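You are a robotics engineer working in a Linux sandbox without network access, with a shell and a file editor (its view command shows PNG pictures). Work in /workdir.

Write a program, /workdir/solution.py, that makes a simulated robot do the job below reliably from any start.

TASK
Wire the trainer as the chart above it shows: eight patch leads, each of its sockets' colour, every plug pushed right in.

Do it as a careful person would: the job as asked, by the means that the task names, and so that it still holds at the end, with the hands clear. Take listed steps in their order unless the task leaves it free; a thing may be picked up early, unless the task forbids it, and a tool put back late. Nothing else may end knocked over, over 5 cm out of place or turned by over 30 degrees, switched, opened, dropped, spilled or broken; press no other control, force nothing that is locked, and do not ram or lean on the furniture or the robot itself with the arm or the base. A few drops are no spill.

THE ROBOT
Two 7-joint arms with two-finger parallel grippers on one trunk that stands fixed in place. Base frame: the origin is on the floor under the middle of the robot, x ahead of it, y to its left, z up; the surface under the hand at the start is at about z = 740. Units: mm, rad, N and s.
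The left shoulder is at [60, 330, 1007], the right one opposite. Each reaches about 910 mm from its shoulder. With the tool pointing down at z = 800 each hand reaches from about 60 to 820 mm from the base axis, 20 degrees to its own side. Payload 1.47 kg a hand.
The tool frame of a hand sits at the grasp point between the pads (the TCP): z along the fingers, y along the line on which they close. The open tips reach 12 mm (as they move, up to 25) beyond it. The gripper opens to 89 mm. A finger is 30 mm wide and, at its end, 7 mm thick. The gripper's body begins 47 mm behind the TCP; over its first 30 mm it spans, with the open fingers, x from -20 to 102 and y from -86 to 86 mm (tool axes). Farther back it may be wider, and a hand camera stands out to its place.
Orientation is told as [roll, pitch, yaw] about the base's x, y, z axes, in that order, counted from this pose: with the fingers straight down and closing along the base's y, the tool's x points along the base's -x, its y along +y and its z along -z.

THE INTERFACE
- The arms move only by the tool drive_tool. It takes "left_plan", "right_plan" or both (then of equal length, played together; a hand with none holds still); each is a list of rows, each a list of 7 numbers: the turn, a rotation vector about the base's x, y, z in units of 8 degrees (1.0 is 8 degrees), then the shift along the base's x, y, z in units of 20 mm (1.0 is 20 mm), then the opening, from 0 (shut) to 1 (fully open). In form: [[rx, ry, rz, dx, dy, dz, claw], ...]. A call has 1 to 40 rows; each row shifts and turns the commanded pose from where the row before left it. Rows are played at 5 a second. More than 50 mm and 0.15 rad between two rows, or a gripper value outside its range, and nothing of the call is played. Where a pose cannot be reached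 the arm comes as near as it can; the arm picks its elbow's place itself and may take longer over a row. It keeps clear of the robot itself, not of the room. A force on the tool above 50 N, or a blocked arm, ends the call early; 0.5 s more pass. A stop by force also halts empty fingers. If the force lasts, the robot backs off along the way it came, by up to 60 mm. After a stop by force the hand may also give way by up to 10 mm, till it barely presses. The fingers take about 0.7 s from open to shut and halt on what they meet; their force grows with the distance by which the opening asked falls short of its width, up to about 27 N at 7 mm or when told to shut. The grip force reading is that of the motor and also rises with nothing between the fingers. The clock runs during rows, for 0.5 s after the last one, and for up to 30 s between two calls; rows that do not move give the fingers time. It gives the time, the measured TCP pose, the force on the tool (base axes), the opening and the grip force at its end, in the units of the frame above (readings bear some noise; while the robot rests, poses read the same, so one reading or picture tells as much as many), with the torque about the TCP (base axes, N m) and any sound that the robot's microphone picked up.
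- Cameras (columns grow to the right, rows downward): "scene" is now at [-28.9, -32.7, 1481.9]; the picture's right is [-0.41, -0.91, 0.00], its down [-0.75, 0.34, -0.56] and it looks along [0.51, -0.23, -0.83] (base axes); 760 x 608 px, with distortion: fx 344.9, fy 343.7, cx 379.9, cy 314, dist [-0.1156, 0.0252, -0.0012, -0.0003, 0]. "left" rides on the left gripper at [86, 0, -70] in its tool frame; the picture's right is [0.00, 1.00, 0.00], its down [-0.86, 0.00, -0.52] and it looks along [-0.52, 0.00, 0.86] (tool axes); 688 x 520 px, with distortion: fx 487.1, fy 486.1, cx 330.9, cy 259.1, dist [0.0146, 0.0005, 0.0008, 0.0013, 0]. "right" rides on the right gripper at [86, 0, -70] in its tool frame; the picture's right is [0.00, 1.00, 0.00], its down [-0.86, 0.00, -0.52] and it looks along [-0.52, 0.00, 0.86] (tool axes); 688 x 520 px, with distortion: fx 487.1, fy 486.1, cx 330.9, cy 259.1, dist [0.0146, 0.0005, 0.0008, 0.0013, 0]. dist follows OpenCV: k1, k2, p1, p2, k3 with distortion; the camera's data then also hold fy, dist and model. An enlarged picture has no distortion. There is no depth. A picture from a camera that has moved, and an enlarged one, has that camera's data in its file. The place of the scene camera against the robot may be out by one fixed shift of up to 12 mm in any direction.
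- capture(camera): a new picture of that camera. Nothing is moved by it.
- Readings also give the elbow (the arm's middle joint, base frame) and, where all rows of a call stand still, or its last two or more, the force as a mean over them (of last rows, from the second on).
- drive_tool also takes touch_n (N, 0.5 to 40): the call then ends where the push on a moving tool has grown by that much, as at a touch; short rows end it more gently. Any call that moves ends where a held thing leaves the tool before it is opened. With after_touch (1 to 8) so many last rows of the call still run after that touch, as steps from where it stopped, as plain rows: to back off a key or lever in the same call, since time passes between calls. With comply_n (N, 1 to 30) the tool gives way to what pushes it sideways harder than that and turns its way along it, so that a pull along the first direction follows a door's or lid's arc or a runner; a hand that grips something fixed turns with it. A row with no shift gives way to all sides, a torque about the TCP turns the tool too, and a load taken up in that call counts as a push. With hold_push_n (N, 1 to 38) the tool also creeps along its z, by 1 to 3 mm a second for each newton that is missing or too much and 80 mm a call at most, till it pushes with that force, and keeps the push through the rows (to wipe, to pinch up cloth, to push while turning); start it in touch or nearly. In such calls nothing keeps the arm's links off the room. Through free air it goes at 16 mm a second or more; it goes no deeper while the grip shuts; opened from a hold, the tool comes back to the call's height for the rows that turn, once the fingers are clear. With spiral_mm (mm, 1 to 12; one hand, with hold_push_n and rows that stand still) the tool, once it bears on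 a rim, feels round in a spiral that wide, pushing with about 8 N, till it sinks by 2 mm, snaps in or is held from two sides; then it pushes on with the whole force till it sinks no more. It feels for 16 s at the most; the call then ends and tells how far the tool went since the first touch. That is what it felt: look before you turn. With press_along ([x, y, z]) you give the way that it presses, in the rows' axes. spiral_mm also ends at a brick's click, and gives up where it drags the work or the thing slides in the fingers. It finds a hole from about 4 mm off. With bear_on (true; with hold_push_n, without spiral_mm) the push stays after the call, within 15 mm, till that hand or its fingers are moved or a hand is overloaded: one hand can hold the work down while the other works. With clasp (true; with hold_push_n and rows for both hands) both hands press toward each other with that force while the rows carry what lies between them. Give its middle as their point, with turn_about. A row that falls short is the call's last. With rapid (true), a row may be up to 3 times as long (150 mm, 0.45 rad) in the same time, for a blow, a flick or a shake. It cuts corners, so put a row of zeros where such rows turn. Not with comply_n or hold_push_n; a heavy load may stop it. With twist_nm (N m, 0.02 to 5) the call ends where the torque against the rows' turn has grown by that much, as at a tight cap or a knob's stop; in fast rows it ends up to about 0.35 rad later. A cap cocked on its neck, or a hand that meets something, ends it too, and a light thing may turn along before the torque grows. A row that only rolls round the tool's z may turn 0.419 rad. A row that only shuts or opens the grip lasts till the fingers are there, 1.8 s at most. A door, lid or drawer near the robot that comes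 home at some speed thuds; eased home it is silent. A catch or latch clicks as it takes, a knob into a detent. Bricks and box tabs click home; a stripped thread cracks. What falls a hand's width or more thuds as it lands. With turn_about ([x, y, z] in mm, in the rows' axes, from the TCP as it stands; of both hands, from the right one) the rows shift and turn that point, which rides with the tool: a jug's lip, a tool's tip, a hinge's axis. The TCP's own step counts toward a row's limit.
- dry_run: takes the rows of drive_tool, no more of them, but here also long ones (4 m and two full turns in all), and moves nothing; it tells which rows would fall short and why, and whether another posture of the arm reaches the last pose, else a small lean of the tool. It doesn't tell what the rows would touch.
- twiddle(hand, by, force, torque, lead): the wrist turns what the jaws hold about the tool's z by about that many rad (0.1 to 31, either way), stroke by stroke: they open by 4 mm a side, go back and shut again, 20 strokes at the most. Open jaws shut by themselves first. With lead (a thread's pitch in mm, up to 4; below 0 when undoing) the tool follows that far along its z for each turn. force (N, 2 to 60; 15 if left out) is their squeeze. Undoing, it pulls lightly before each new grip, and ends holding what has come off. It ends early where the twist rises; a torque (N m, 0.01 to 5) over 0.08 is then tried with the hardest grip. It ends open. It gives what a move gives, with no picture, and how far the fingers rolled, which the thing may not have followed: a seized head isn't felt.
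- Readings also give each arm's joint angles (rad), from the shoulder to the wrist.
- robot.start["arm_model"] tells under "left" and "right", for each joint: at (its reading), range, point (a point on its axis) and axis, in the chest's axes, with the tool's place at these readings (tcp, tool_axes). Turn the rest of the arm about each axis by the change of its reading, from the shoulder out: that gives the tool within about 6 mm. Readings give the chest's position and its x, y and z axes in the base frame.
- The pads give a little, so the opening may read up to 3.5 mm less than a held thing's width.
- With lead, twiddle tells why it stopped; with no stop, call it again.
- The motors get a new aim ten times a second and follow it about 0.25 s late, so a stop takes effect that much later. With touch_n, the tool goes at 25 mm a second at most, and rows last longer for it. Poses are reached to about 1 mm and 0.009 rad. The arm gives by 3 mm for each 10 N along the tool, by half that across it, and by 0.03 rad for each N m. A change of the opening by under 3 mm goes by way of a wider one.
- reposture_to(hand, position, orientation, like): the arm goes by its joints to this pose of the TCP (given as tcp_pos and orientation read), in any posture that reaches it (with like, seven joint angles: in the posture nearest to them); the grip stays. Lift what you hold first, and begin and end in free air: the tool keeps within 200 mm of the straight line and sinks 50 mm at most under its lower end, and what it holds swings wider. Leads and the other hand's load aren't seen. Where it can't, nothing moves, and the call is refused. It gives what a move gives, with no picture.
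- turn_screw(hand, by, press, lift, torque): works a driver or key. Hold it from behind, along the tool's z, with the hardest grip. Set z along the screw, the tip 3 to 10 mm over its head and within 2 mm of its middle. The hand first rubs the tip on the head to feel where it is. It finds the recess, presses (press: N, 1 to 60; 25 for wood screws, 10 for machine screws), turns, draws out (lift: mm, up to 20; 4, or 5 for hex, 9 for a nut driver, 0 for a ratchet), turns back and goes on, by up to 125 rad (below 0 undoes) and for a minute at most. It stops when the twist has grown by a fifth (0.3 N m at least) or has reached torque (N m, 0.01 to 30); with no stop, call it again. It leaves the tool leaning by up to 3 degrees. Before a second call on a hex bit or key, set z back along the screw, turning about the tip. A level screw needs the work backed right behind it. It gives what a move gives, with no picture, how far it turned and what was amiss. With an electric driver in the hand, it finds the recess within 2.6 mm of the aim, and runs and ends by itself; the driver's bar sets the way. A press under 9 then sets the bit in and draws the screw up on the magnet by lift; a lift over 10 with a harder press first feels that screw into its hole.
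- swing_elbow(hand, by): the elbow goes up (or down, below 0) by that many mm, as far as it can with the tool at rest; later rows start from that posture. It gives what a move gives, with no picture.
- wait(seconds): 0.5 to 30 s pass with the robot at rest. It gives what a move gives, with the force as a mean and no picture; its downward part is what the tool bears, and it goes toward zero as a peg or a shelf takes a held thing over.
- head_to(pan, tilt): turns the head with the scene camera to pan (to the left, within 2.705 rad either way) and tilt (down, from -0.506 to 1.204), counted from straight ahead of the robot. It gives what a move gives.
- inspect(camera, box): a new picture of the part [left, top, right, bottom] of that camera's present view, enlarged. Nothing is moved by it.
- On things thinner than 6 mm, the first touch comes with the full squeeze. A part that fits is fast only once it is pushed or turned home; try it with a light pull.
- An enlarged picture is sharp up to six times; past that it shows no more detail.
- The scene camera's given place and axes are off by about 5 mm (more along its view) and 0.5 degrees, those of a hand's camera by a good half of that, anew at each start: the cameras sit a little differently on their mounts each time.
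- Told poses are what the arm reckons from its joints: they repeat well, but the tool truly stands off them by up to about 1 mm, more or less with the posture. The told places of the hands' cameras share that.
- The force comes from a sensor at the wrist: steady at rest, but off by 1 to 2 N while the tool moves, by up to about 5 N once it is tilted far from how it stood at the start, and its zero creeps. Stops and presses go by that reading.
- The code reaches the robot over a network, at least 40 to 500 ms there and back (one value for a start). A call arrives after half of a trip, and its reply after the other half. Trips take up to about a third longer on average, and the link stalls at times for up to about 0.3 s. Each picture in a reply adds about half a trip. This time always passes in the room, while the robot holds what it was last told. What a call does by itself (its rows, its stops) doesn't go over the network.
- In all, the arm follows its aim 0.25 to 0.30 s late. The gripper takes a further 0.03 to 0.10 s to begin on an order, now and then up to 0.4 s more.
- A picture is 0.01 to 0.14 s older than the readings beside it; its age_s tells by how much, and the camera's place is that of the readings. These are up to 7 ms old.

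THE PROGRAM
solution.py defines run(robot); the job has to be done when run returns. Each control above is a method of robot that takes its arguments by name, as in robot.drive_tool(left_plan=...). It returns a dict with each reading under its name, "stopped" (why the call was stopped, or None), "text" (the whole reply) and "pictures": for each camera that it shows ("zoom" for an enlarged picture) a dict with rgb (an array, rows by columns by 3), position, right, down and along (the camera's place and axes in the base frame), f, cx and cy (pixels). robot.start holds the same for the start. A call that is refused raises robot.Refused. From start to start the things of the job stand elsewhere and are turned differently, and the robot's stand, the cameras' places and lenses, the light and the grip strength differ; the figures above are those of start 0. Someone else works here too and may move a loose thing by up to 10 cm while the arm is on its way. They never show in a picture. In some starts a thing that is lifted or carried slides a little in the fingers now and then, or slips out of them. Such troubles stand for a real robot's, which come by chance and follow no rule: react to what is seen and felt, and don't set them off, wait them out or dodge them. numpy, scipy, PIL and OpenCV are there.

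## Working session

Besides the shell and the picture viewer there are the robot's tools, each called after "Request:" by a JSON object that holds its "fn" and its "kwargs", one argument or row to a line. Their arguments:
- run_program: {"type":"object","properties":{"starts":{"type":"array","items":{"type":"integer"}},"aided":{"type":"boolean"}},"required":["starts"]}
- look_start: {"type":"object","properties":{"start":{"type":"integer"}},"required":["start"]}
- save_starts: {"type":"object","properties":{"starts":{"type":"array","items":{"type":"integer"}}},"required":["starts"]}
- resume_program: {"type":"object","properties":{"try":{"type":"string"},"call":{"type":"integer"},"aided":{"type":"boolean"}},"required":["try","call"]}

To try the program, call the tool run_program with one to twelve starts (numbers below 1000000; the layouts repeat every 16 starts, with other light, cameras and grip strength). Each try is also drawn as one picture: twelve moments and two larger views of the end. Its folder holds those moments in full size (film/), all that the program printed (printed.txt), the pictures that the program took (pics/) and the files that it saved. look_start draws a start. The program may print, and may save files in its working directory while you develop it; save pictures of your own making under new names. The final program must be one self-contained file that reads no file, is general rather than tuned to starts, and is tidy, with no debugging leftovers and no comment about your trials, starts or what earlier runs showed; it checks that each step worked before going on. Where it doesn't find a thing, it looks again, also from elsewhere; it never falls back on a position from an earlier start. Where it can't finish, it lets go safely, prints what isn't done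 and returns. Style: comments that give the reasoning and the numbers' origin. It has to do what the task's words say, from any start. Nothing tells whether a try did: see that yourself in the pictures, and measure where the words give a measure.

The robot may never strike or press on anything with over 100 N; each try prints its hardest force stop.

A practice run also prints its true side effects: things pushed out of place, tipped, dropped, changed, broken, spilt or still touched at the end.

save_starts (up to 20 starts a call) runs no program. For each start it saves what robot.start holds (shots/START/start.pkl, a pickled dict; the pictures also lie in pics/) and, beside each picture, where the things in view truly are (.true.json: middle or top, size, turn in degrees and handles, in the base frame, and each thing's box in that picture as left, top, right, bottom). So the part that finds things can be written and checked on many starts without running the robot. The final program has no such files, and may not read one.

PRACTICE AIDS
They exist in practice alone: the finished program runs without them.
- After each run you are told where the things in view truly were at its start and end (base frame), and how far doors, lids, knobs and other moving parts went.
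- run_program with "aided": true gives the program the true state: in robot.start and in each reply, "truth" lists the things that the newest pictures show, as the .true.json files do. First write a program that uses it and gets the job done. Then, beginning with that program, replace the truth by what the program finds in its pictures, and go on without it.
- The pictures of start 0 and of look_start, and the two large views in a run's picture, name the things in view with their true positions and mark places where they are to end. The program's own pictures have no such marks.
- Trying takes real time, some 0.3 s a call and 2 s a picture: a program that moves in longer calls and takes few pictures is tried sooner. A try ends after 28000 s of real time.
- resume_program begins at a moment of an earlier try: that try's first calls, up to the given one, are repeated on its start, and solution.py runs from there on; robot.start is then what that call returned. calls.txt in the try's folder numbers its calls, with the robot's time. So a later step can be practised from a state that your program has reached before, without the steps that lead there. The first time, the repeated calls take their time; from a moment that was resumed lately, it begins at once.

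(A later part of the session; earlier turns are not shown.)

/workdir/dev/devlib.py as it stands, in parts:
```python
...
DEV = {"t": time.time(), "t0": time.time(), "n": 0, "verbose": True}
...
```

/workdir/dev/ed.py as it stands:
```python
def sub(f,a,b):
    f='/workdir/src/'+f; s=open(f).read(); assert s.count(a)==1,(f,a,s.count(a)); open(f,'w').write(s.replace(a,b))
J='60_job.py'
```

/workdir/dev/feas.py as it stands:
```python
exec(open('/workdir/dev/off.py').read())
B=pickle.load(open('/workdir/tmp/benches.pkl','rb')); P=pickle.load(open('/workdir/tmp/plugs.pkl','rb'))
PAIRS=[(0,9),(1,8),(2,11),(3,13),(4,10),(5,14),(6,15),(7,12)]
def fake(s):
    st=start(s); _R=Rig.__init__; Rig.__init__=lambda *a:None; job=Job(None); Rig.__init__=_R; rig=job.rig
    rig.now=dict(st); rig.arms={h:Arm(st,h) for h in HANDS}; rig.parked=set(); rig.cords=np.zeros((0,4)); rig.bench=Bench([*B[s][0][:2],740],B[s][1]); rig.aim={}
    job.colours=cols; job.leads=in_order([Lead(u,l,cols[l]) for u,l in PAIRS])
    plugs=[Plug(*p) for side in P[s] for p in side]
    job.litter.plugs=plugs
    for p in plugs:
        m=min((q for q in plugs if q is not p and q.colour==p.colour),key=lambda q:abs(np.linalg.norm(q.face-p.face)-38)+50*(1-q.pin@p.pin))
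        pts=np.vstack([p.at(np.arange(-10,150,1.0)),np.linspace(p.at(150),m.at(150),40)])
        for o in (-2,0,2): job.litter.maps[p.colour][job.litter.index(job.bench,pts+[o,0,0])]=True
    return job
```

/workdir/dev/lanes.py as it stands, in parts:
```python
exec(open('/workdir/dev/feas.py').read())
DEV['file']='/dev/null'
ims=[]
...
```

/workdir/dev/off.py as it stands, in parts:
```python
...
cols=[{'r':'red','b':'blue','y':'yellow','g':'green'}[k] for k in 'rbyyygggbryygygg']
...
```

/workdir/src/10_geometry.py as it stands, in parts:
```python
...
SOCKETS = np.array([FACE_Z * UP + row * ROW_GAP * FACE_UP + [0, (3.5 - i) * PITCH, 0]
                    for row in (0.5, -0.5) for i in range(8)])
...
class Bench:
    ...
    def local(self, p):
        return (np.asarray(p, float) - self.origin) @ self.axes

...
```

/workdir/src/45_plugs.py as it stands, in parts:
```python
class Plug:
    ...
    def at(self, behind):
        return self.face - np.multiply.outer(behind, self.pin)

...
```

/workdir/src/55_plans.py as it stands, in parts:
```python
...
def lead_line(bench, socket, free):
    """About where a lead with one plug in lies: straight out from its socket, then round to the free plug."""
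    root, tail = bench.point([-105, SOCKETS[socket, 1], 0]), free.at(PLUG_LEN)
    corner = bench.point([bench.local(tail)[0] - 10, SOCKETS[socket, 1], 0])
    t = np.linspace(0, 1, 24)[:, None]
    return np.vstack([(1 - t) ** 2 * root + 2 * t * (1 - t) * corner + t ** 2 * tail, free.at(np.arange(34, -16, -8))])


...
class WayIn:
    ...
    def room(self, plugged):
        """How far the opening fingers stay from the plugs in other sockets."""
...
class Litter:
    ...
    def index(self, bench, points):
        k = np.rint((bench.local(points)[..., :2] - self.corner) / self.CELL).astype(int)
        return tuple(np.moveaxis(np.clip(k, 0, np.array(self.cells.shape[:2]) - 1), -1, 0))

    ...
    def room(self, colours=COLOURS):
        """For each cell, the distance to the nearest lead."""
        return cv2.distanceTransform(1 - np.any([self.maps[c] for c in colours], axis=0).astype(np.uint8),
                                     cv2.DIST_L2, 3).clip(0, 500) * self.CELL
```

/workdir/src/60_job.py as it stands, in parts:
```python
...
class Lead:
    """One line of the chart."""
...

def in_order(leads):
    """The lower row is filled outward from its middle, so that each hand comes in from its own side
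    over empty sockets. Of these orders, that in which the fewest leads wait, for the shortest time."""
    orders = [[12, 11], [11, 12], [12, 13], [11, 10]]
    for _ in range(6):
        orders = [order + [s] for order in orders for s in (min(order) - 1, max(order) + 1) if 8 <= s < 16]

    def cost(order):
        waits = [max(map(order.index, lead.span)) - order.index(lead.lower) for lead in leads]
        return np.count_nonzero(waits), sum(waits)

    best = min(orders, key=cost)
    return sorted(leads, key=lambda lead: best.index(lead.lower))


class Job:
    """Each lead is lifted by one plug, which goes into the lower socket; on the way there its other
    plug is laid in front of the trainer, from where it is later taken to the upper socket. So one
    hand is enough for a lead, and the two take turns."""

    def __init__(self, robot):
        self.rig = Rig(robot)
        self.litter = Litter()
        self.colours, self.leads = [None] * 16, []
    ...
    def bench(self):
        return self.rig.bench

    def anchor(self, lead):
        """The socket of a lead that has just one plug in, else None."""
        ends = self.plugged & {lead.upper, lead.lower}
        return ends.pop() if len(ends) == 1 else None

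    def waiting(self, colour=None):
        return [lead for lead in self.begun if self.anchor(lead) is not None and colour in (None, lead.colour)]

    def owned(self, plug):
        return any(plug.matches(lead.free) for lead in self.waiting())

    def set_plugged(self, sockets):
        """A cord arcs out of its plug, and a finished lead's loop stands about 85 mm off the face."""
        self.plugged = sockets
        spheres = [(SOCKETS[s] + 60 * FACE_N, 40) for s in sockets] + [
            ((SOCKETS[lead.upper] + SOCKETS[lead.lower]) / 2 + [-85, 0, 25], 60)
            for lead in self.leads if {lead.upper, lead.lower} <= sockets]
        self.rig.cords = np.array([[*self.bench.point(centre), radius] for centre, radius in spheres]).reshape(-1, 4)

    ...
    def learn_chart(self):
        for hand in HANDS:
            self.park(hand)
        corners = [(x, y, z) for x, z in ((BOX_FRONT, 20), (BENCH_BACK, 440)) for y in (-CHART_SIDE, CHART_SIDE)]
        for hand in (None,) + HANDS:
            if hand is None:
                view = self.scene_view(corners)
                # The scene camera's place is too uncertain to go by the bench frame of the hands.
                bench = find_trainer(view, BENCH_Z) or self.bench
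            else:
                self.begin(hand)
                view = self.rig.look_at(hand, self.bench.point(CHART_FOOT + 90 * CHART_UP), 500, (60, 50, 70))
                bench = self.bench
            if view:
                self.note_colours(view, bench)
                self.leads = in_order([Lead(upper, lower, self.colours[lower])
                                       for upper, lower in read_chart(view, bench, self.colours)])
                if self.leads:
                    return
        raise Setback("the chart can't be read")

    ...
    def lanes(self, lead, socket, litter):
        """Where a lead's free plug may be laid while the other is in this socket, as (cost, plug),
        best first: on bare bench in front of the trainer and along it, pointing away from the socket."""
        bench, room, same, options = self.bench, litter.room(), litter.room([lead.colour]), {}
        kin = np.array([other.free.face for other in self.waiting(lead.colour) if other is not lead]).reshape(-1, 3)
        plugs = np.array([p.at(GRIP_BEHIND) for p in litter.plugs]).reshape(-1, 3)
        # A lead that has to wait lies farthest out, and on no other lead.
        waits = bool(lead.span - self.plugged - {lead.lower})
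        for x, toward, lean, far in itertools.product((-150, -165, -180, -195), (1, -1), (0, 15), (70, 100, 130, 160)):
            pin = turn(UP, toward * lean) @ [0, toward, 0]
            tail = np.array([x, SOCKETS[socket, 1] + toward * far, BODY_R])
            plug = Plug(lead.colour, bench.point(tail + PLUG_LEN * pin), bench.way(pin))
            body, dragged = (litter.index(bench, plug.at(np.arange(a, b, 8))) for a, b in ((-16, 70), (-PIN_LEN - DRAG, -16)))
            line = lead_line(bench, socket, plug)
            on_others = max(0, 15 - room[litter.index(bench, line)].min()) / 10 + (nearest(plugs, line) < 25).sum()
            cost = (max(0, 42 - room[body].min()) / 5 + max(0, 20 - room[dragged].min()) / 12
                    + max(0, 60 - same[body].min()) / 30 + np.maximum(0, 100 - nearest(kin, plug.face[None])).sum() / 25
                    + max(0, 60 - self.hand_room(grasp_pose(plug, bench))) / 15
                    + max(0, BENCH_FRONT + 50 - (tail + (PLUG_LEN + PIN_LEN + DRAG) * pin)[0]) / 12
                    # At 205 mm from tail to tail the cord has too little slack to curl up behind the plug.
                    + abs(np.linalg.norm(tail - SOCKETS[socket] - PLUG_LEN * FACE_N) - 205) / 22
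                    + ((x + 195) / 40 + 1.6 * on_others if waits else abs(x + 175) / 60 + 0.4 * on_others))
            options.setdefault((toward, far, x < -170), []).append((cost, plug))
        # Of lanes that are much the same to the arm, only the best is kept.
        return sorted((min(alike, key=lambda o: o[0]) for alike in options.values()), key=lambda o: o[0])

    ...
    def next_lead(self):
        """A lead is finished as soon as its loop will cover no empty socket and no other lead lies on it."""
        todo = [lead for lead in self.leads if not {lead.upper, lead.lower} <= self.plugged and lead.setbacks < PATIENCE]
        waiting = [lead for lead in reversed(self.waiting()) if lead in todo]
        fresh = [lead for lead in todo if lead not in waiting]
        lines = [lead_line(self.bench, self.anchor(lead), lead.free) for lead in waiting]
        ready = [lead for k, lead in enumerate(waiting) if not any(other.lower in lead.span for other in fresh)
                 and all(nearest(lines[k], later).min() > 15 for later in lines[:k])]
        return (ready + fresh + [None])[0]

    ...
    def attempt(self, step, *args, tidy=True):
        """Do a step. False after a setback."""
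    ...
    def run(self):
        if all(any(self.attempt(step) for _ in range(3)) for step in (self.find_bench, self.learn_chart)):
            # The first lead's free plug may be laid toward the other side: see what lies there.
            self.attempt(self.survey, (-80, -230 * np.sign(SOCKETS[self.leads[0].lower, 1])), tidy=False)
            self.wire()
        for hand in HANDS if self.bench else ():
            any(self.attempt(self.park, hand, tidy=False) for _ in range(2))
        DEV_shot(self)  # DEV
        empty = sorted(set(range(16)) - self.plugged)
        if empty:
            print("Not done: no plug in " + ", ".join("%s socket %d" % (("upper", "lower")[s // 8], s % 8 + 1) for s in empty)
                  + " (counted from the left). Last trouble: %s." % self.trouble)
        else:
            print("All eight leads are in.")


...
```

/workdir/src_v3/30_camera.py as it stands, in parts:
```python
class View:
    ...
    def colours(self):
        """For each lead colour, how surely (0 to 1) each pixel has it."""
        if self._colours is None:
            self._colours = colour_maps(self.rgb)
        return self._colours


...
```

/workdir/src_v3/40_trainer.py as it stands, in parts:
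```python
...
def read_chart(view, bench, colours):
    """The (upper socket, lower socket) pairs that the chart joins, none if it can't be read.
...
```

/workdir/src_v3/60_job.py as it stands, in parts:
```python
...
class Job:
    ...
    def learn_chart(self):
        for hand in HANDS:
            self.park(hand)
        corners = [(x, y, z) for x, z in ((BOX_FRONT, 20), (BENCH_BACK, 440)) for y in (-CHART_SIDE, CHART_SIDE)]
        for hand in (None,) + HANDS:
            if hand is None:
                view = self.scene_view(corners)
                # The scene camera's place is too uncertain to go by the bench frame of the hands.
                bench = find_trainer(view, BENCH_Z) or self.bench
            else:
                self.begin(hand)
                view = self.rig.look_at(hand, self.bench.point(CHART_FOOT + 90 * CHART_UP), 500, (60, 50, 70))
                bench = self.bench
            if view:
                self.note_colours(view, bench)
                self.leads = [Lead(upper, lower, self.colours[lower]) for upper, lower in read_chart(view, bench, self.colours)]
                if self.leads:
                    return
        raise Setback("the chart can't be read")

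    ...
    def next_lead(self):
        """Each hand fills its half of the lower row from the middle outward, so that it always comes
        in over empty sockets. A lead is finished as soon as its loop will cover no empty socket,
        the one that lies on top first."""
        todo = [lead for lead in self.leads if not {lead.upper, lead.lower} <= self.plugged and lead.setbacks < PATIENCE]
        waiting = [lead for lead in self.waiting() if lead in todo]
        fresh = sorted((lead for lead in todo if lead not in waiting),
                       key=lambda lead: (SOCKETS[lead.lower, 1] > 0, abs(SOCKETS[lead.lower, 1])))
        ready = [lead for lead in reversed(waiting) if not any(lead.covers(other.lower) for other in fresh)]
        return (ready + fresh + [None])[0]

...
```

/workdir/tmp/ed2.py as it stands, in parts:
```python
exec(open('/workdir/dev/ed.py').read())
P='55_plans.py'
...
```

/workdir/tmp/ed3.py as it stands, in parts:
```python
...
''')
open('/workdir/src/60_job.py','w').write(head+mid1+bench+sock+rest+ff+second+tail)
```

View /workdir/tmp/l1.png

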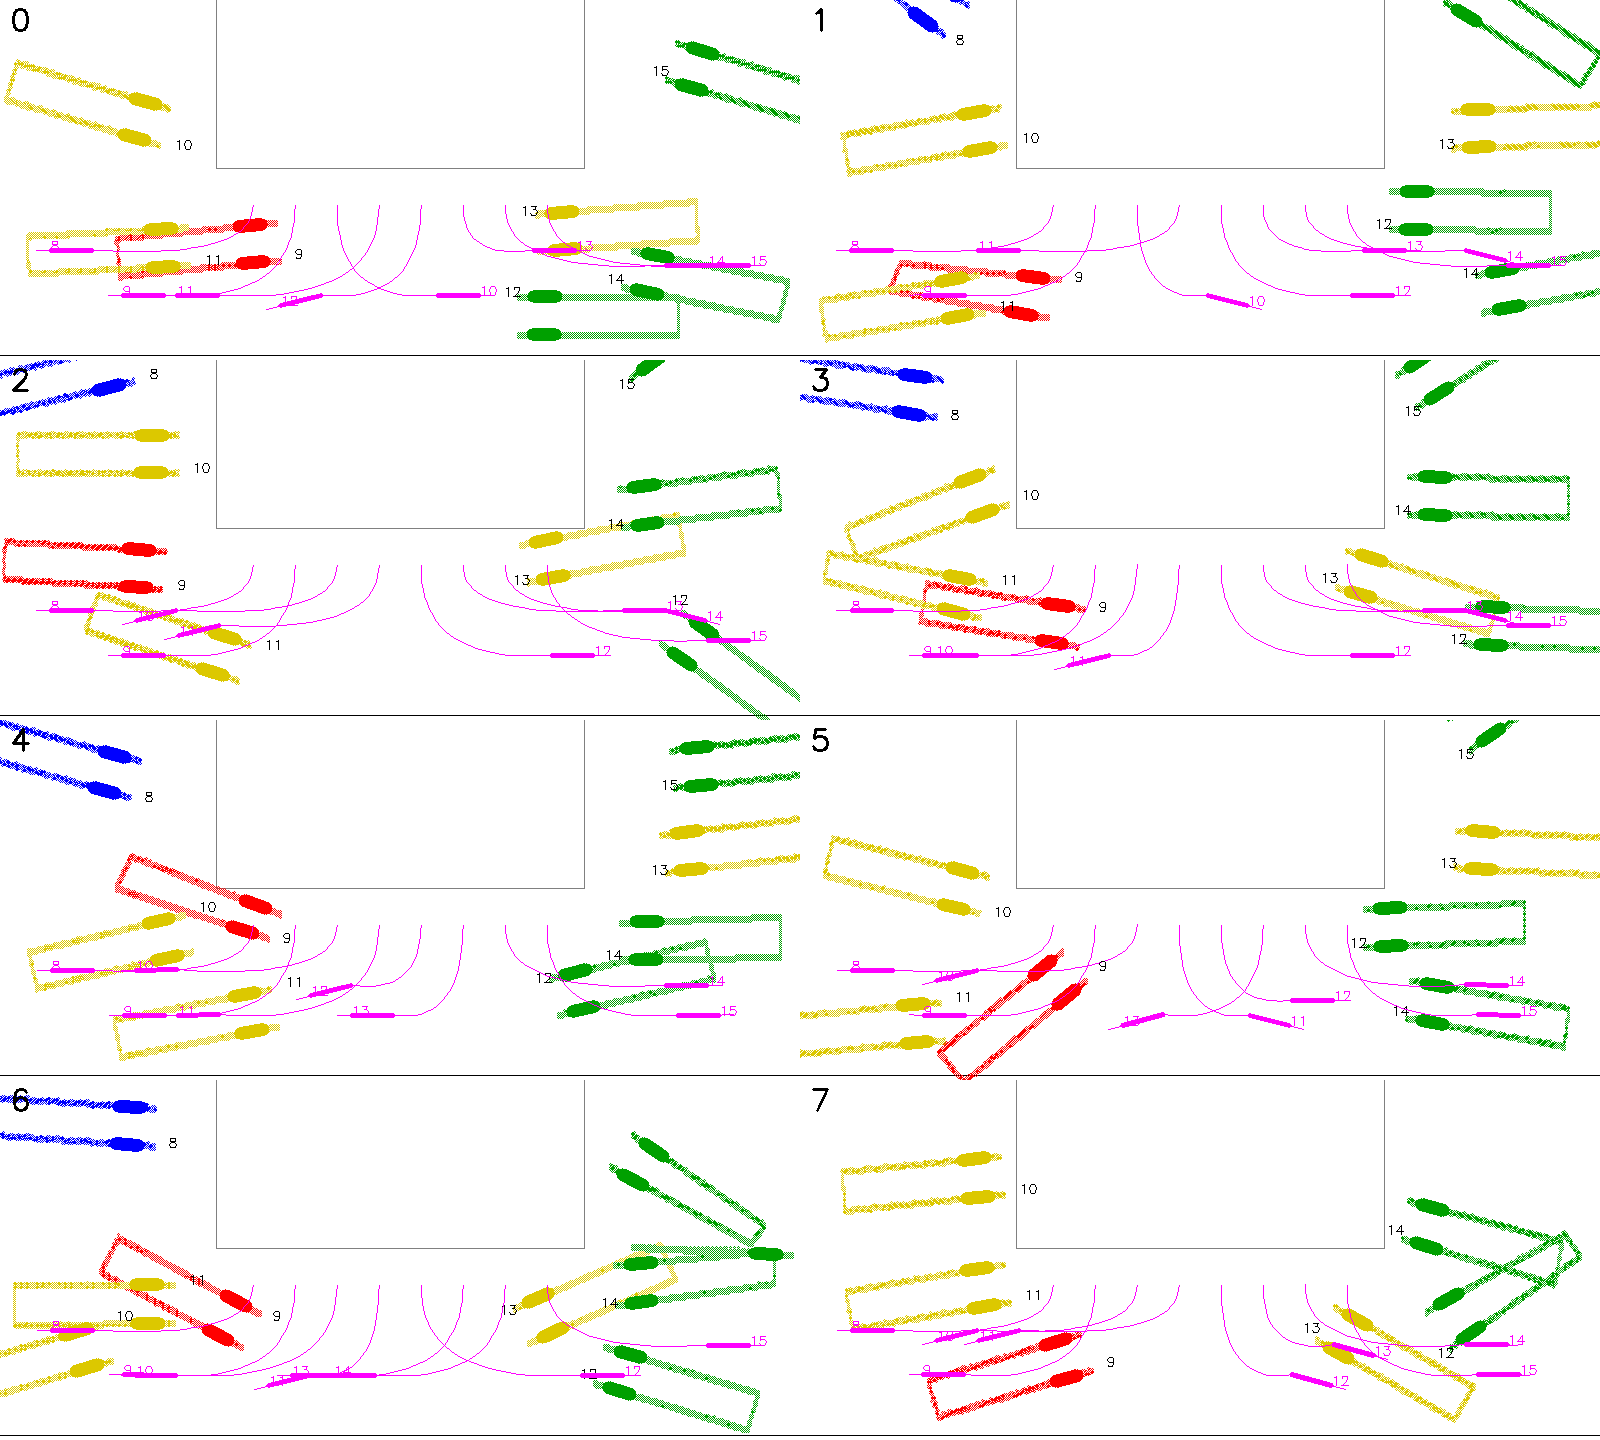

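View /workdir/tmp/l2.png

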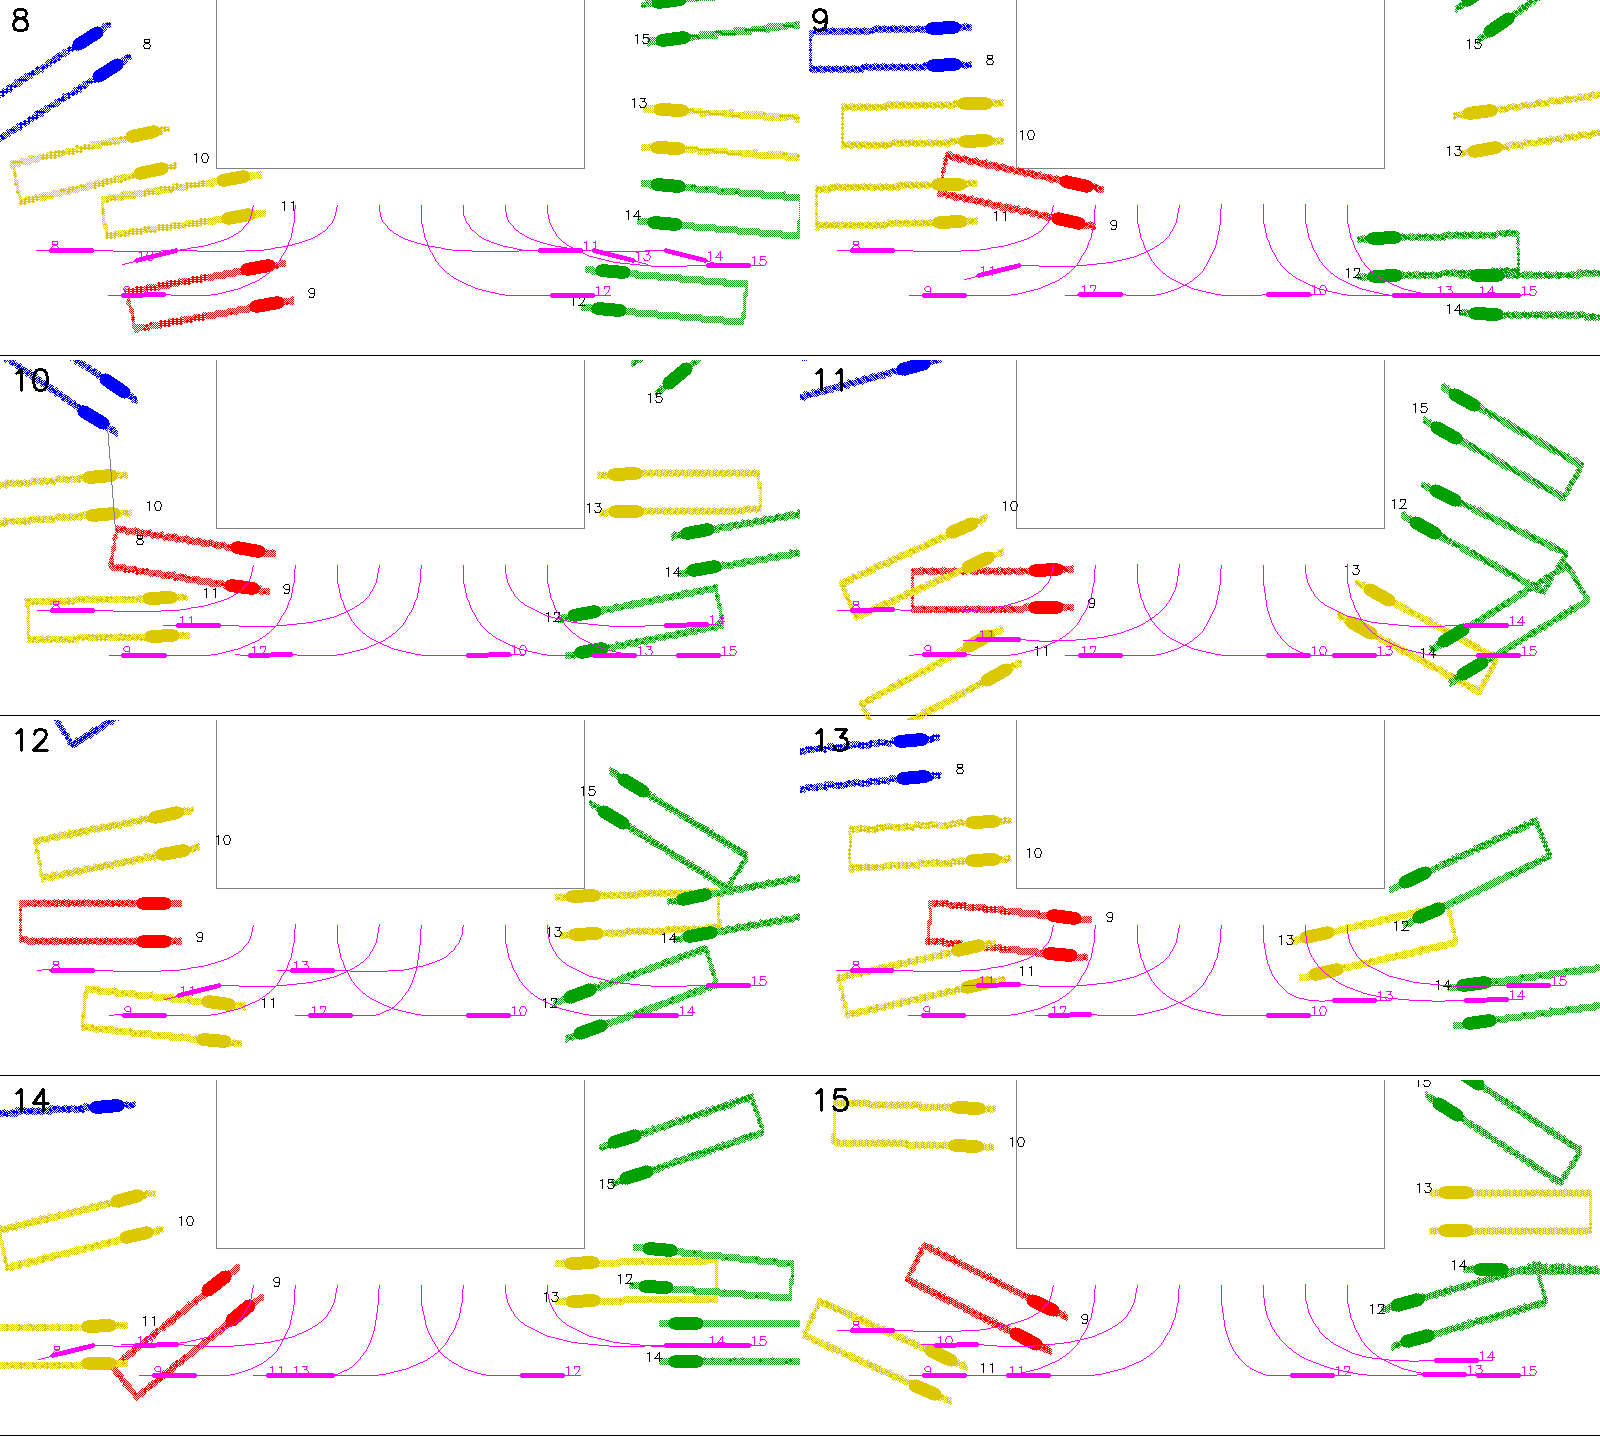

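```bash
cd /workdir && cat > dev/orders.py <<'EOF'
exec(open('/workdir/dev/feas.py').read())
DEV['file']='/dev/null'
# lanes only (no arm planning): clearance of each laid plug, for several orders
ORD={'W1':[12,11,10,13,14,15,9,8],'W3':[12,11,13,14,15,10,9,8],'Z':[12,13,14,15,11,10,9,8],'X':[13,14,15,12,11,10,9,8],'Z2':[12,13,11,14,15,10,9,8],'Z3':[12,13,14,11,15,10,9,8]}
for name,order in ORD.items():
    R=[];C=[];depth=[]
    for s in range(16):
        job=fake(s); b=job.bench; job.leads.sort(key=lambda l:order.index(l.lower)); drawn={}; r=[]; c_=[]; d=0
        while job.next_lead():
            lead=job.next_lead(); upper,lower=lead.upper,lead.lower
            if job.anchor(lead) is not None:
                job.litter.maps[lead.colour][drawn[lower]]=False; job.litter.plugs=[p for p in job.litter.plugs if p is not lead.free]; job.set_plugged(job.plugged|{upper}); continue
            c=sorted([p for p in job.litter.plugs if p.colour==cols[lower] and not job.owned(p) and (job.bench.local(p.face)[1]>0)==(lower<12)],key=job.awkwardness)
            if c:
                p=c[0]; m=sorted(c[1:],key=lambda q:abs(np.linalg.norm(q.face-p.face)-38)+50*(1-q.pin@p.pin))[:1]
                for q in [p]+m:
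                    pts=np.vstack([q.at(np.arange(-10,150,1.0)),np.linspace(q.at(150),([p]+m)[q is p and len(m)].at(150),40)])
                    for o in (-2,0,2): job.litter.maps[p.colour][job.litter.index(b,pts+[o,0,0])]=False
                job.litter.plugs=[q for q in job.litter.plugs if q is not p and q not in m]
            cost,f=job.lanes(lead,lower,job.litter)[0]; lead.free=f
            r.append(job.litter.room()[job.litter.index(b,f.at(np.arange(-16,50,8)))].min()); c_.append(cost)
            line=lead_line(b,lower,f); pts=np.vstack([np.linspace(u,v,12) for u,v in zip(line,line[1:])])
            drawn[lower]=job.litter.index(b,pts); job.litter.maps[lead.colour][drawn[lower]]=True
            job.begun.append(lead); job.litter.plugs.append(f); job.set_plugged(job.plugged|{lower}); d=max(d,len(job.waiting()))
        R.append(r); C.append(c_); depth.append(d)
    R=np.array(R); C=np.array(C); print(name,order,'room<25:',(R<25).sum(0),'room<35:',(R<35).sum(0),'cost',C.mean(0).round(1),C.sum(1).mean().round(1),'depth',np.bincount(depth))
EOF
python dev/orders.py
```

```text
W1 [12, 11, 10, 13, 14, 15, 9, 8] room<25: [0 3 4 0 0 0 0 0] room<35: [ 1  5 11  1  0  0  0  0] cost [1.1 3.9 4.5 1.5 0.5 0.4 0.  0.6] 12.5 depth [ 0  0  0 16]
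W3 [12, 11, 13, 14, 15, 10, 9, 8] room<25: [0 3 1 0 0 3 0 0] room<35: [1 5 5 0 0 4 0 0] cost [1.1 3.9 2.8 0.7 0.5 2.2 0.  0.6] 11.8 depth [ 0  0  0 16]
Z [12, 13, 14, 15, 11, 10, 9, 8] room<25: [0 0 1 0 0 2 0 0] room<35: [1 2 2 0 2 4 0 0] cost [1.1 2.2 1.7 1.3 2.4 3.  0.  0.6] 12.4 depth [ 0  0  0 13  3]
X [13, 14, 15, 12, 11, 10, 9, 8] room<25: [0 1 0 0 0 3 0 0] room<35: [0 4 0 0 0 8 0 0] cost [1.1 1.9 0.4 1.5 3.2 3.6 0.  0.6] 12.2 depth [ 0  0  2 14]
Z2 [12, 13, 11, 14, 15, 10, 9, 8] room<25: [0 0 7 0 0 1 0 0] room<35: [ 1  2 10  0  0  2  0  0] cost [1.1 2.2 5.4 0.7 0.5 2.  0.  0.6] 12.4 depth [ 0  0  0 13  3]
Z3 [12, 13, 14, 11, 15, 10, 9, 8] room<25: [0 0 1 6 0 1 0 0] room<35: [1 2 2 9 0 2 0 0] cost [1.1 2.2 1.7 5.1 0.5 2.  0.  0.6] 13.2 depth [ 0  0  0 13  3]
```

```bash
cd /workdir && python - <<'EOF'
exec(open('/workdir/dev/ed.py').read())
s=open('/workdir/src/60_job.py').read()
sub(J,s[s.index('def in_order'):s.index('class Job')],'')
sub(J,'''                self.leads = in_order([Lead(upper, lower, self.colours[lower])
                                       for upper, lower in read_chart(view, bench, self.colours)])
''','''                self.leads = [Lead(upper, lower, self.colours[lower]) for upper, lower in read_chart(view, bench, self.colours)]
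''')
sub(J,'''        """A lead is finished as soon as its loop will cover no empty socket and no other lead lies on it."""
''','''        """Each hand fills its half of the lower row from the middle outward, so that it always comes
        in over empty sockets. A lead is finished as soon as its loop will cover no empty socket
        and no other lead lies on it."""
''')
sub(J,'''        fresh = [lead for lead in todo if lead not in waiting]
''','''        fresh = sorted((lead for lead in todo if lead not in waiting),
                       key=lambda lead: (SOCKETS[lead.lower, 1] > 0, abs(SOCKETS[lead.lower, 1])))
''')
sub(J,'''            # The first lead's free plug may be laid toward the other side: see what lies there.
            self.attempt(self.survey, (-80, -230 * np.sign(SOCKETS[self.leads[0].lower, 1])), tidy=False)
''','''            # The right hand works first, and may lay a plug on the left: see what lies there.
            self.attempt(self.survey, (-80, 230), tidy=False)
''')
sub(J,'''        # A lead that has to wait lies farthest out, and on no other lead.
        waits = bool(lead.span - self.plugged - {lead.lower})
''','''        # A lead that has to wait lies farthest out, on no other lead, and away from the sockets that it waits for.
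        waits = np.sign(sum(lead.lower - s for s in lead.span - self.plugged))
''')
sub(J,'''((x + 195) / 40 + 1.6 * on_others if waits else''','''((x + 195) / 40 + 1.6 * on_others + AWAY * (toward == waits) if waits else''')
EOF
sed -i 's/in_order(\(.*\))$/\1/' dev/feas.py; grep -n "job.leads" dev/feas.py
python - <<'EOF'
s=open('/workdir/dev/orders.py').read()
s=s.replace("for name,order in ORD.items():","for AWAY in (0,1.5,3,5):\n    name='Z'; order=ORD['Z']; seq=[]").replace("depth.append(d)","depth.append(d); seq.append(''.join('%x'%u for u in done))").replace("d=0\n","d=0; done=[]\n").replace("job.set_plugged(job.plugged|{upper}); continue","job.set_plugged(job.plugged|{upper}); done.append(upper); continue").replace("np.bincount(depth))","np.bincount(depth),AWAY,' '.join(seq))")
open('/workdir/dev/orders.py','w').write(s)
EOF
python dev/orders.py
```

```text
7:    job.colours=cols; job.leads=[Lead(u,l,cols[l]) for u,l in PAIRS]
Z [12, 13, 14, 15, 11, 10, 9, 8] room<25: [0 0 1 0 0 2 0 0] room<35: [1 2 2 0 2 4 0 0] cost [1.1 2.2 1.7 1.3 2.4 3.  0.  0.6] 12.4 depth [ 0  0  0 13  3] 0 56734210 56734210 56734210 56734210 56734210 56423710 56423710 56734210 56734210 56734210 56734210 56734210 56734210 56734210 56423710 56734210
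Z [12, 13, 14, 15, 11, 10, 9, 8] room<25: [1 1 1 0 2 1 0 0] room<35: [1 3 1 0 4 3 0 0] cost [2.  1.9 1.4 1.  3.3 2.3 0.3 0.4] 12.6 depth [ 0  0  0 16] 1.5 56734210 56734210 56734210 56734210 56734210 56734210 56734210 56734210 56734210 56734210 56734210 56734210 56734210 56734210 56734210 56734210
Z [12, 13, 14, 15, 11, 10, 9, 8] room<25: [1 1 1 0 2 1 0 0] room<35: [1 3 1 0 4 3 0 0] cost [2.4 1.6 1.1 0.7 4.9 2.3 0.3 0.4] 13.7 depth [ 0  0  0 16] 3 56734210 56742310 56734210 56734210 56734210 56734210 56734210 56734210 56734210 56734210 56734210 56734210 56734210 56734210 56734210 56734210
Z [12, 13, 14, 15, 11, 10, 9, 8] room<25: [1 1 1 0 2 2 0 0] room<35: [1 3 1 0 3 4 0 0] cost [2.8 1.6 1.1 0.7 6.1 2.6 0.3 0.4] 15.5 depth [ 0  0  0 16] 5 56742310 56742310 56734210 56734210 56734210 56734210 56734210 56734210 56734210 56734210 56734210 56734210 56734210 56734210 56734210 56734210
```

```bash
cd /workdir && sed -i 's/AWAY \* (toward == waits)/1.5 * (toward == waits)/' src/60_job.py && export OMP_NUM_THREADS=1 OPENBLAS_NUM_THREADS=1
(timeout 570 python dev/lanes.py l1.png 0 1 2 3 4 5 6 7 > tmp/l1.txt 2>&1 &) ; timeout 570 python dev/lanes.py l2.png 8 9 10 11 12 13 14 15 > tmp/l2.txt 2>&1; while pgrep -f lanes.py >/dev/null; do sleep 2; done; cat tmp/l1.txt tmp/l2.txt; python tmp/t3.py
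```

```text
0 B4:R-80(0)5/2h90 B5:R-80(0)7/0h90 B6:R-80(0)2/0h90 T5:R-33(0)3 B7:R-80(0)2/1h45 T6:R-33(0)1 T7:R-33(0)2 B3:R80(1)3/2h-45 T3:R-33(0)1 B2:L80(0)7/2h-90 T4:L40(1)0 T2:R-33(0)1 B1:L80(0)3/2h-90 B0:NONE(2;L80(0),R70(2)) T1:L33(0)0 T0:L33(0)0 19s
1 B4:R-80(0)3/1h45 B5:R-80(0)5/3h90 B6:R-80(0)4/2h90 T5:L33(0)0 B7:R-80(0)4/5h90 T6:R-33(0)0 T7:R-33(0)0 B3:L80(0)4/3h-90 T3:R-33(0)0 B2:L80(0)9/1h-90 T4:L33(0)0 T2:R-33(0)0 B1:L80(0)2/1h-45 B0:L80(0)2/3h-90t18 T1:L33(0)0 T0:L33(0)0 15s
2 B4:R-80(0)6/1h45 B5:R-80(0)4/1h90 B6:L-80(2)6/3h90 T5:R-40(0)0t-18 B7:R-80(0)4/2h90t-18 T6:R-40(0)2 T7:L33(0)3t-35 B3:L80(0)3/1h-45 T3:L33(0)4 B2:L80(0)3/1h-90 T4:L33(0)3 T2:L33(0)1 B1:L80(0)2/0h-90 B0:L80(0)1/1h-45 T1:L33(0)1 T0:L33(0)1 46s
3 B4:R-80(0)3/2h46 B5:R-80(0)5/6h91 B6:R-80(0)8/6h91 T5:R-47(1)1 B7:R-80(0)4/5h91t-35 T6:R-47(1)1 T7:R-47(1)1 B3:L80(0)8/8h-44 T3:L40(1)1t35 B2:L80(0)9/4h-89 T4:L40(1)0 T2:L47(1)1t35 B1:L80(0)3/3h-89 B0:L80(0)2/3h-44t18 T1:L47(1)0 T0:L55(1)0 30s
4 B4:L80(0)7/1h0 B5:R-80(0)9/2h90 B6:R-80(0)1/1h90 T5:R-33(0)0 B7:R-80(0)2/3h90 T6:R-33(0)0 T7:L33(0)0 B3:L80(0)3/1h-45 B2:L80(0)2/1h-45 T4:L33(0)0 T2:L33(0)0 T3:L33(0)0 B1:L80(0)2/1h-90 B0:L80(0)1/1h-90 T1:L33(0)0 T0:L33(0)0 22s
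5 B4:R-80(0)3/2h90 B5:R-80(0)4/1h90 B6:R-80(0)6/2h45 T5:R-33(0)0 B7:R-80(0)5/5h90t-18 T6:R-33(0)0 T7:R-33(0)0 B3:L80(0)5/2h-90 T3:R-33(0)0 B2:L80(0)6/4h-45 T4:L33(0)0 T2:R-33(0)0 B1:L80(0)3/4h0 B0:L80(0)1/1h-90 T1:L33(0)1 T0:R-33(0)0 12s
6 B4:R-80(0)3/2h90 B5:R-80(0)8/2h45 B6:R-80(0)2/1h45 T5:R-33(0)1 B7:R-80(0)3/2h90 T6:R-33(0)2 T7:L33(0)0 B3:L80(0)3/2h-90 T3:R-33(0)0 B2:L80(1)3/2h-90 T4:L33(0)0 T2:R-33(0)0 B1:L80(0)2/1h-45 B0:L80(0)3/5h-90 T1:L33(0)0 T0:L33(0)0 12s
7 B4:R-80(0)10/1h89 B5:R-80(0)5/1h-1 B6:R-80(0)2/1h44 T5:R-33(0)0 B7:R-80(0)3/3h89t-35 T6:R-33(0)0 T7:R-33(0)0 B3:L80(0)7/2h-91 T3:R-33(0)0 B2:L80(0)4/1h-91 T4:L33(0)0 T2:R-33(0)0 B1:L80(0)2/2h-46 B0:L80(0)2/1h-91 T1:L33(0)2 T0:L33(0)4 25s
8 B4:R-80(0)2/1h90 B5:R-80(0)5/4h90 B6:R-80(0)7/2h90 T5:R-40(0)0 B7:R-80(0)4/6h45 T6:R-33(0)0 T7:R-33(0)0 B3:L80(0)4/3h-90 T3:R-40(0)0 B2:L80(0)6/3h-90 T4:L33(0)0 T2:R-40(2)1 B1:L80(0)2/1h-45 B0:L80(0)2/2h-45 T1:L33(0)0 T0:L33(0)0 15s
9 B4:R-80(0)4/6h90 B5:R-80(0)9/6h90 B6:R-80(0)2/2h45 T5:R-33(0)0 B7:R-80(0)2/3h90t-18 T6:R-33(0)0 T7:L40(3)2 B3:L80(0)3/2h-90 T3:R-33(0)0 B2:L80(0)4/3h-45 T4:L33(1)1 T2:L33(0)0 B1:L80(0)3/2h-45 B0:L80(0)5/8h-90 T1:L33(0)0 T0:L33(0)0 22s
10 B4:L80(0)1/1h0 B5:R-80(0)3/1h90 B6:R-80(0)3/4h90 T5:R-47(1)1 B7:R-80(0)3/4h90t-35 T6:R-47(1)1 T7:L33(0)0 B3:L80(0)2/2h-45 T3:L33(0)6 B2:L80(0)5/1h-45 T4:L33(0)0 T2:L40(0)0 B1:L80(0)2/2h-45 B0:mvL80(0)2/2h-90 T1:L40(1)1 T0:L55(1)3t-35 12s
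11 B4:L80(0)3/1h-1t-18 B5:R-80(0)4/1h44 B6:R-80(0)3/4h44 T5:R-47(1)1 B7:R-80(0)3/6h89 T6:R-47(1)1 T7:L40(2)1 B3:L80(0)2/1h-46 T3:R-47(2)1 B2:L80(0)4/4h-46 T4:R-40(3)3 T2:L47(1)0 B1:L80(0)3/3h-46 B0:L80(0)2/3h-46 T1:L47(1)0 T0:L47(1)0 26s
12 B4:R-80(0)6/6h90 B5:R-80(0)12/7h90 B6:R-80(0)14/6h90 T5:R-47(1)0 B7:R-80(0)3/6h90 T6:R-40(1)0 B3:L80(0)7/6h-90 B2:L80(0)4/6h-90 T4:L47(1)0 T2:R-47(2)1 T3:L40(2)1 T7:R-40(1)0t-35 B1:L80(0)4/5h-45 B0:L80(0)4/6h-90 T1:L40(0)0 T0:L40(1)1 52s
13 B4:L80(0)1/1h-90 B5:R-80(0)4/1h90 B6:R-80(0)1/1h90 T5:R-40(1)1 B7:R-80(0)1/1h90t-18 T6:R-40(0)0 T7:L33(0)1 B3:L80(0)3/1h-45 T3:L33(0)2 B2:L80(0)3/1h-90 T4:L33(0)3 T2:L33(0)1 B1:L90(0)2/1h-45 B0:L80(0)1/1h-45 T1:L33(0)0 T0:L40(1)1 7s
14 B4:R-80(0)3/2h45 B5:R-80(0)3/2h45 B6:R-80(0)3/3h45 T5:R-33(0)2 B7:R-80(0)4/4h90 T6:L33(0)4 T7:L33(0)0 B3:L70(0)5/1h-90 T3:L33(0)0 B2:R38(3)2/2h-45t35 T4:R-33(0)0 T2:L33(0)0 B1:R20(4)1/0h-45 B0:L70(1)2/2h-45t18 T1:L40(0)1 T0:R-33(0)0 42s
15 B4:R-80(0)6/6h90 B5:R-80(0)9/4h90 B6:R-80(0)4/6h90 T5:R-47(1)1 B7:R-80(0)4/6h90 T6:R-47(1)1 B3:L80(0)8/5h-90 T3:L47(1)0t35 T7:R-47(1)1 B2:L80(0)8/4h-90 T4:L40(2)1t35 T2:L47(1)0 B1:L80(0)3/3h-90 B0:NONE(2;L80(0)) T1:L47(1)0 T0:L55(1)0 35s
133 155
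[[-2.8  -1.41 -0.9   0.    0.8   1.7   3.  ]
 [52.   55.96 57.   58.   60.   62.04 67.  ]
 [ 0.55  0.59  0.62  0.75  0.85  0.9   0.96]]
(0, 31, 8.8, 0.2, 61, 0.83) (0, 59, 9.37, -0.7, 58, 0.81) (0, 84, 8.53, -0.9, 58, 0.79) (0, 107, 8.74, -0.5, 58, 0.83) (0, 132, 8.19, -1.0, 58, 0.82) (0, 155, 8.99, -0.7, 58, 0.78) (0, 196, 9.22, -0.5, 59, 0.81) (0, 224, 8.51, 1.1, 61, 0.73) (0, 277, 8.55, -0.3, 57, 0.72) (0, 302, 8.41, 0.2, 58, 0.77) (0, 600, 8.38, -0.0, 58, 0.87) (1, 114, 8.27, -0.1, 58, 0.71) (1, 137, None, None, None, 0.82) (1, 164, 8.44, -0.6, 58, 0.75) (1, 210, 7.83, 0.2, 58, 0.72) (1, 389, 9.31, -2.8, 54, 0.72) (1, 421, None, 1.4, 67, 0.98) (1, 447, 9.26, -2.1, 57, 0.94) (1, 493, None, 0.5, 57, 0.77) (1, 552, None, 0.6, 59, 0.7) (1, 595, 8.24, -1.2, 60, 0.86) (1, 668, 8.74, 0.1, 58, 0.78) (1, 729, 8.62, -0.1, 58, 0.79) (1, 830, 8.26, -0.2, 59, 0.76) (1, 863, 8.31, 0.6, 58, 0.72) (1, 895, 8.17, 0.2, 58, 0.71) (1, 928, 8.04, 0.1, 57, 0.73) (1, 960, 8.1, 0.6, 58, 0.72) (1, 993, 7.82, 0.2, 58, 0.75) (1, 1026, 8.34, 0.2, 57, 0.75) (1, 1059, 8.52, 0.1, 58, 0.73) (1, 1126, 7.84, 0.6, 58, 0.9) (12, 31, 7.77, -0.5, 61, 0.83) (12, 61, 8.04, 0.2, 61, 0.85) (12, 125, 8.59, 1.8, 63, 0.77) (12, 147, 9.2, -0.2, 58, 0.8) (12, 172, 8.93, 0.2, 59, 0.73) (12, 197, 7.82, 0.3, 58, 0.74) (12, 264, 7.51, 2.5, 67, 0.89) (12, 295, 8.58, 2.4, 67, 0.88) (12, 374, 0.99, 1.3, 56, 0.75) (12, 483, 7.86, 1.2, 62, 0.78) (12, 512, 8.93, -0.1, 58, 0.81) (12, 541, 9.06, -0.2, 58, 0.83) (12, 588, 8.12, -0.4, 58, 0.81) (12, 698, 8.59, -0.6, 59, 0.86) (12, 734, 8.55, -0.3, 59, 0.83) (14, 113, 6.32, 1.0, 58, 0.75) (14, 139, 8.02, -0.7, 58, 0.74) (14, 162, 8.78, -0.0, 58, 0.71) (14, 224, 8.12, 0.1, 58, 0.71) (14, 324, 8.32, -0.5, 59, 0.96) (14, 388, 8.65, -0.5, 59, 0.85) (14, 568, 8.96, -0.4, 58, 0.87) (14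, 608, 8.07, -1.0, 58, 0.76) (14, 633, 8.86, -0.6, 58, 0.83) (14, 851, 4.83, -0.5, 58, 0.93) (14, 875, None, 4.7, 72, 0.96) (14, 898, -3.74, -0.3, 58, 0.89) (14, 927, -0.68, 0.2, 58, 0.85) (14, 951, 3.63, 0.7, 61, 0.95) (14, 979, None, 4.9, 75, 0.98) (14, 1006, 8.39, -1.2, 58, 0.8) (14, 1029, 8.72, -1.0, 58, 0.84) (2, 67, 8.25, 0.2, 58, 0.71) (2, 244, 6.08, 0.8, 61, 0.81) (2, 276, 8.7, 3.0, 65, 0.8) (2, 352, 8.48, -0.6, 58, 0.84) (2, 407, -7.26, None, None, 0.73) (2, 426, -6.89, 1.9, 64, 0.63) (2, 681, 1.22, 1.6, 57, 0.65) (2, 698, None, -1.4, 52, 0.46) (2, 736, 8.54, -0.2, 58, 0.8) (2, 817, None, -1.8, 52, 0.82) (2, 835, 7.99, 0.5, 58, 0.75) (2, 881, 7.37, 0.6, 58, 0.71) (2, 951, 8.93, -0.3, 58, 0.77) (3, 31, 6.94, -0.2, 58, 0.74) (3, 61, 8.07, -0.5, 58, 0.74) (3, 96, 8.58, -0.5, 58, 0.8) (3, 118, 8.98, 0.8, 59, 0.72) (3, 216, 8.64, 0.3, 59, 0.84) (3, 241, None, -0.2, 58, 0.72) (3, 375, 9.13, 0.3, 58, 0.84) (3, 543, 8.31, -1.1, 58, 0.8) (3, 605, 8.3, -1.6, 52, 0.8) (3, 669, 8.51, 0.1, 59, 0.81) (3, 858, 8.35, -0.1, 59, 0.73) (5, 30, 8.47, -0.7, 58, 0.76) (5, 60, None, 3.0, 69, 0.9) (5, 85, 8.19, -0.2, 59, 0.76) (5, 113, 8.77, -0.4, 58, 0.75) (5, 136, 8.7, -0.1, 58, 0.75) (5, 176, None, -0.5, 58, 0.71) (5, 198, 8.33, -0.9, 58, 0.82) (5, 221, 8.78, 0.5, 61, 0.85) (5, 243, 9.22, -0.4, 58, 0.79) (5, 272, 8.98, -0.3, 58, 0.77) (5, 301, 7.83, -0.2, 58, 0.77) (5, 325, 8.38, -1.2, 56, 0.91) (5, 347, 7.39, -0.0, 57, 0.83) (5, 373, 8.12, -0.8, 58, 0.72) (5, 403, 7.75, -0.9, 58, 0.91) (5, 435, None, None, None, 1.0) (5, 533, 8.36, 1.3, 62, 0.78) (5, 555, 8.63, -0.0, 58, 0.75) (7, 100, 7.5, -0.1, 58, 0.72) (7, 236, 7.98, 1.7, 57, 0.55) (7, 508, None, None, None, 1.0) (7, 533, 5.12, -0.7, 55, 0.9) (7, 571, 8.22, 0.1, 58, 0.72) (7, 610, 8.79, 0.1, 58, 0.8) (7, 635, 8.34, -0.1, 59, 0.77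) (7, 687, None, None, None, 1.0) (7, 866, 8.74, -0.0, 58, 0.74) 
```

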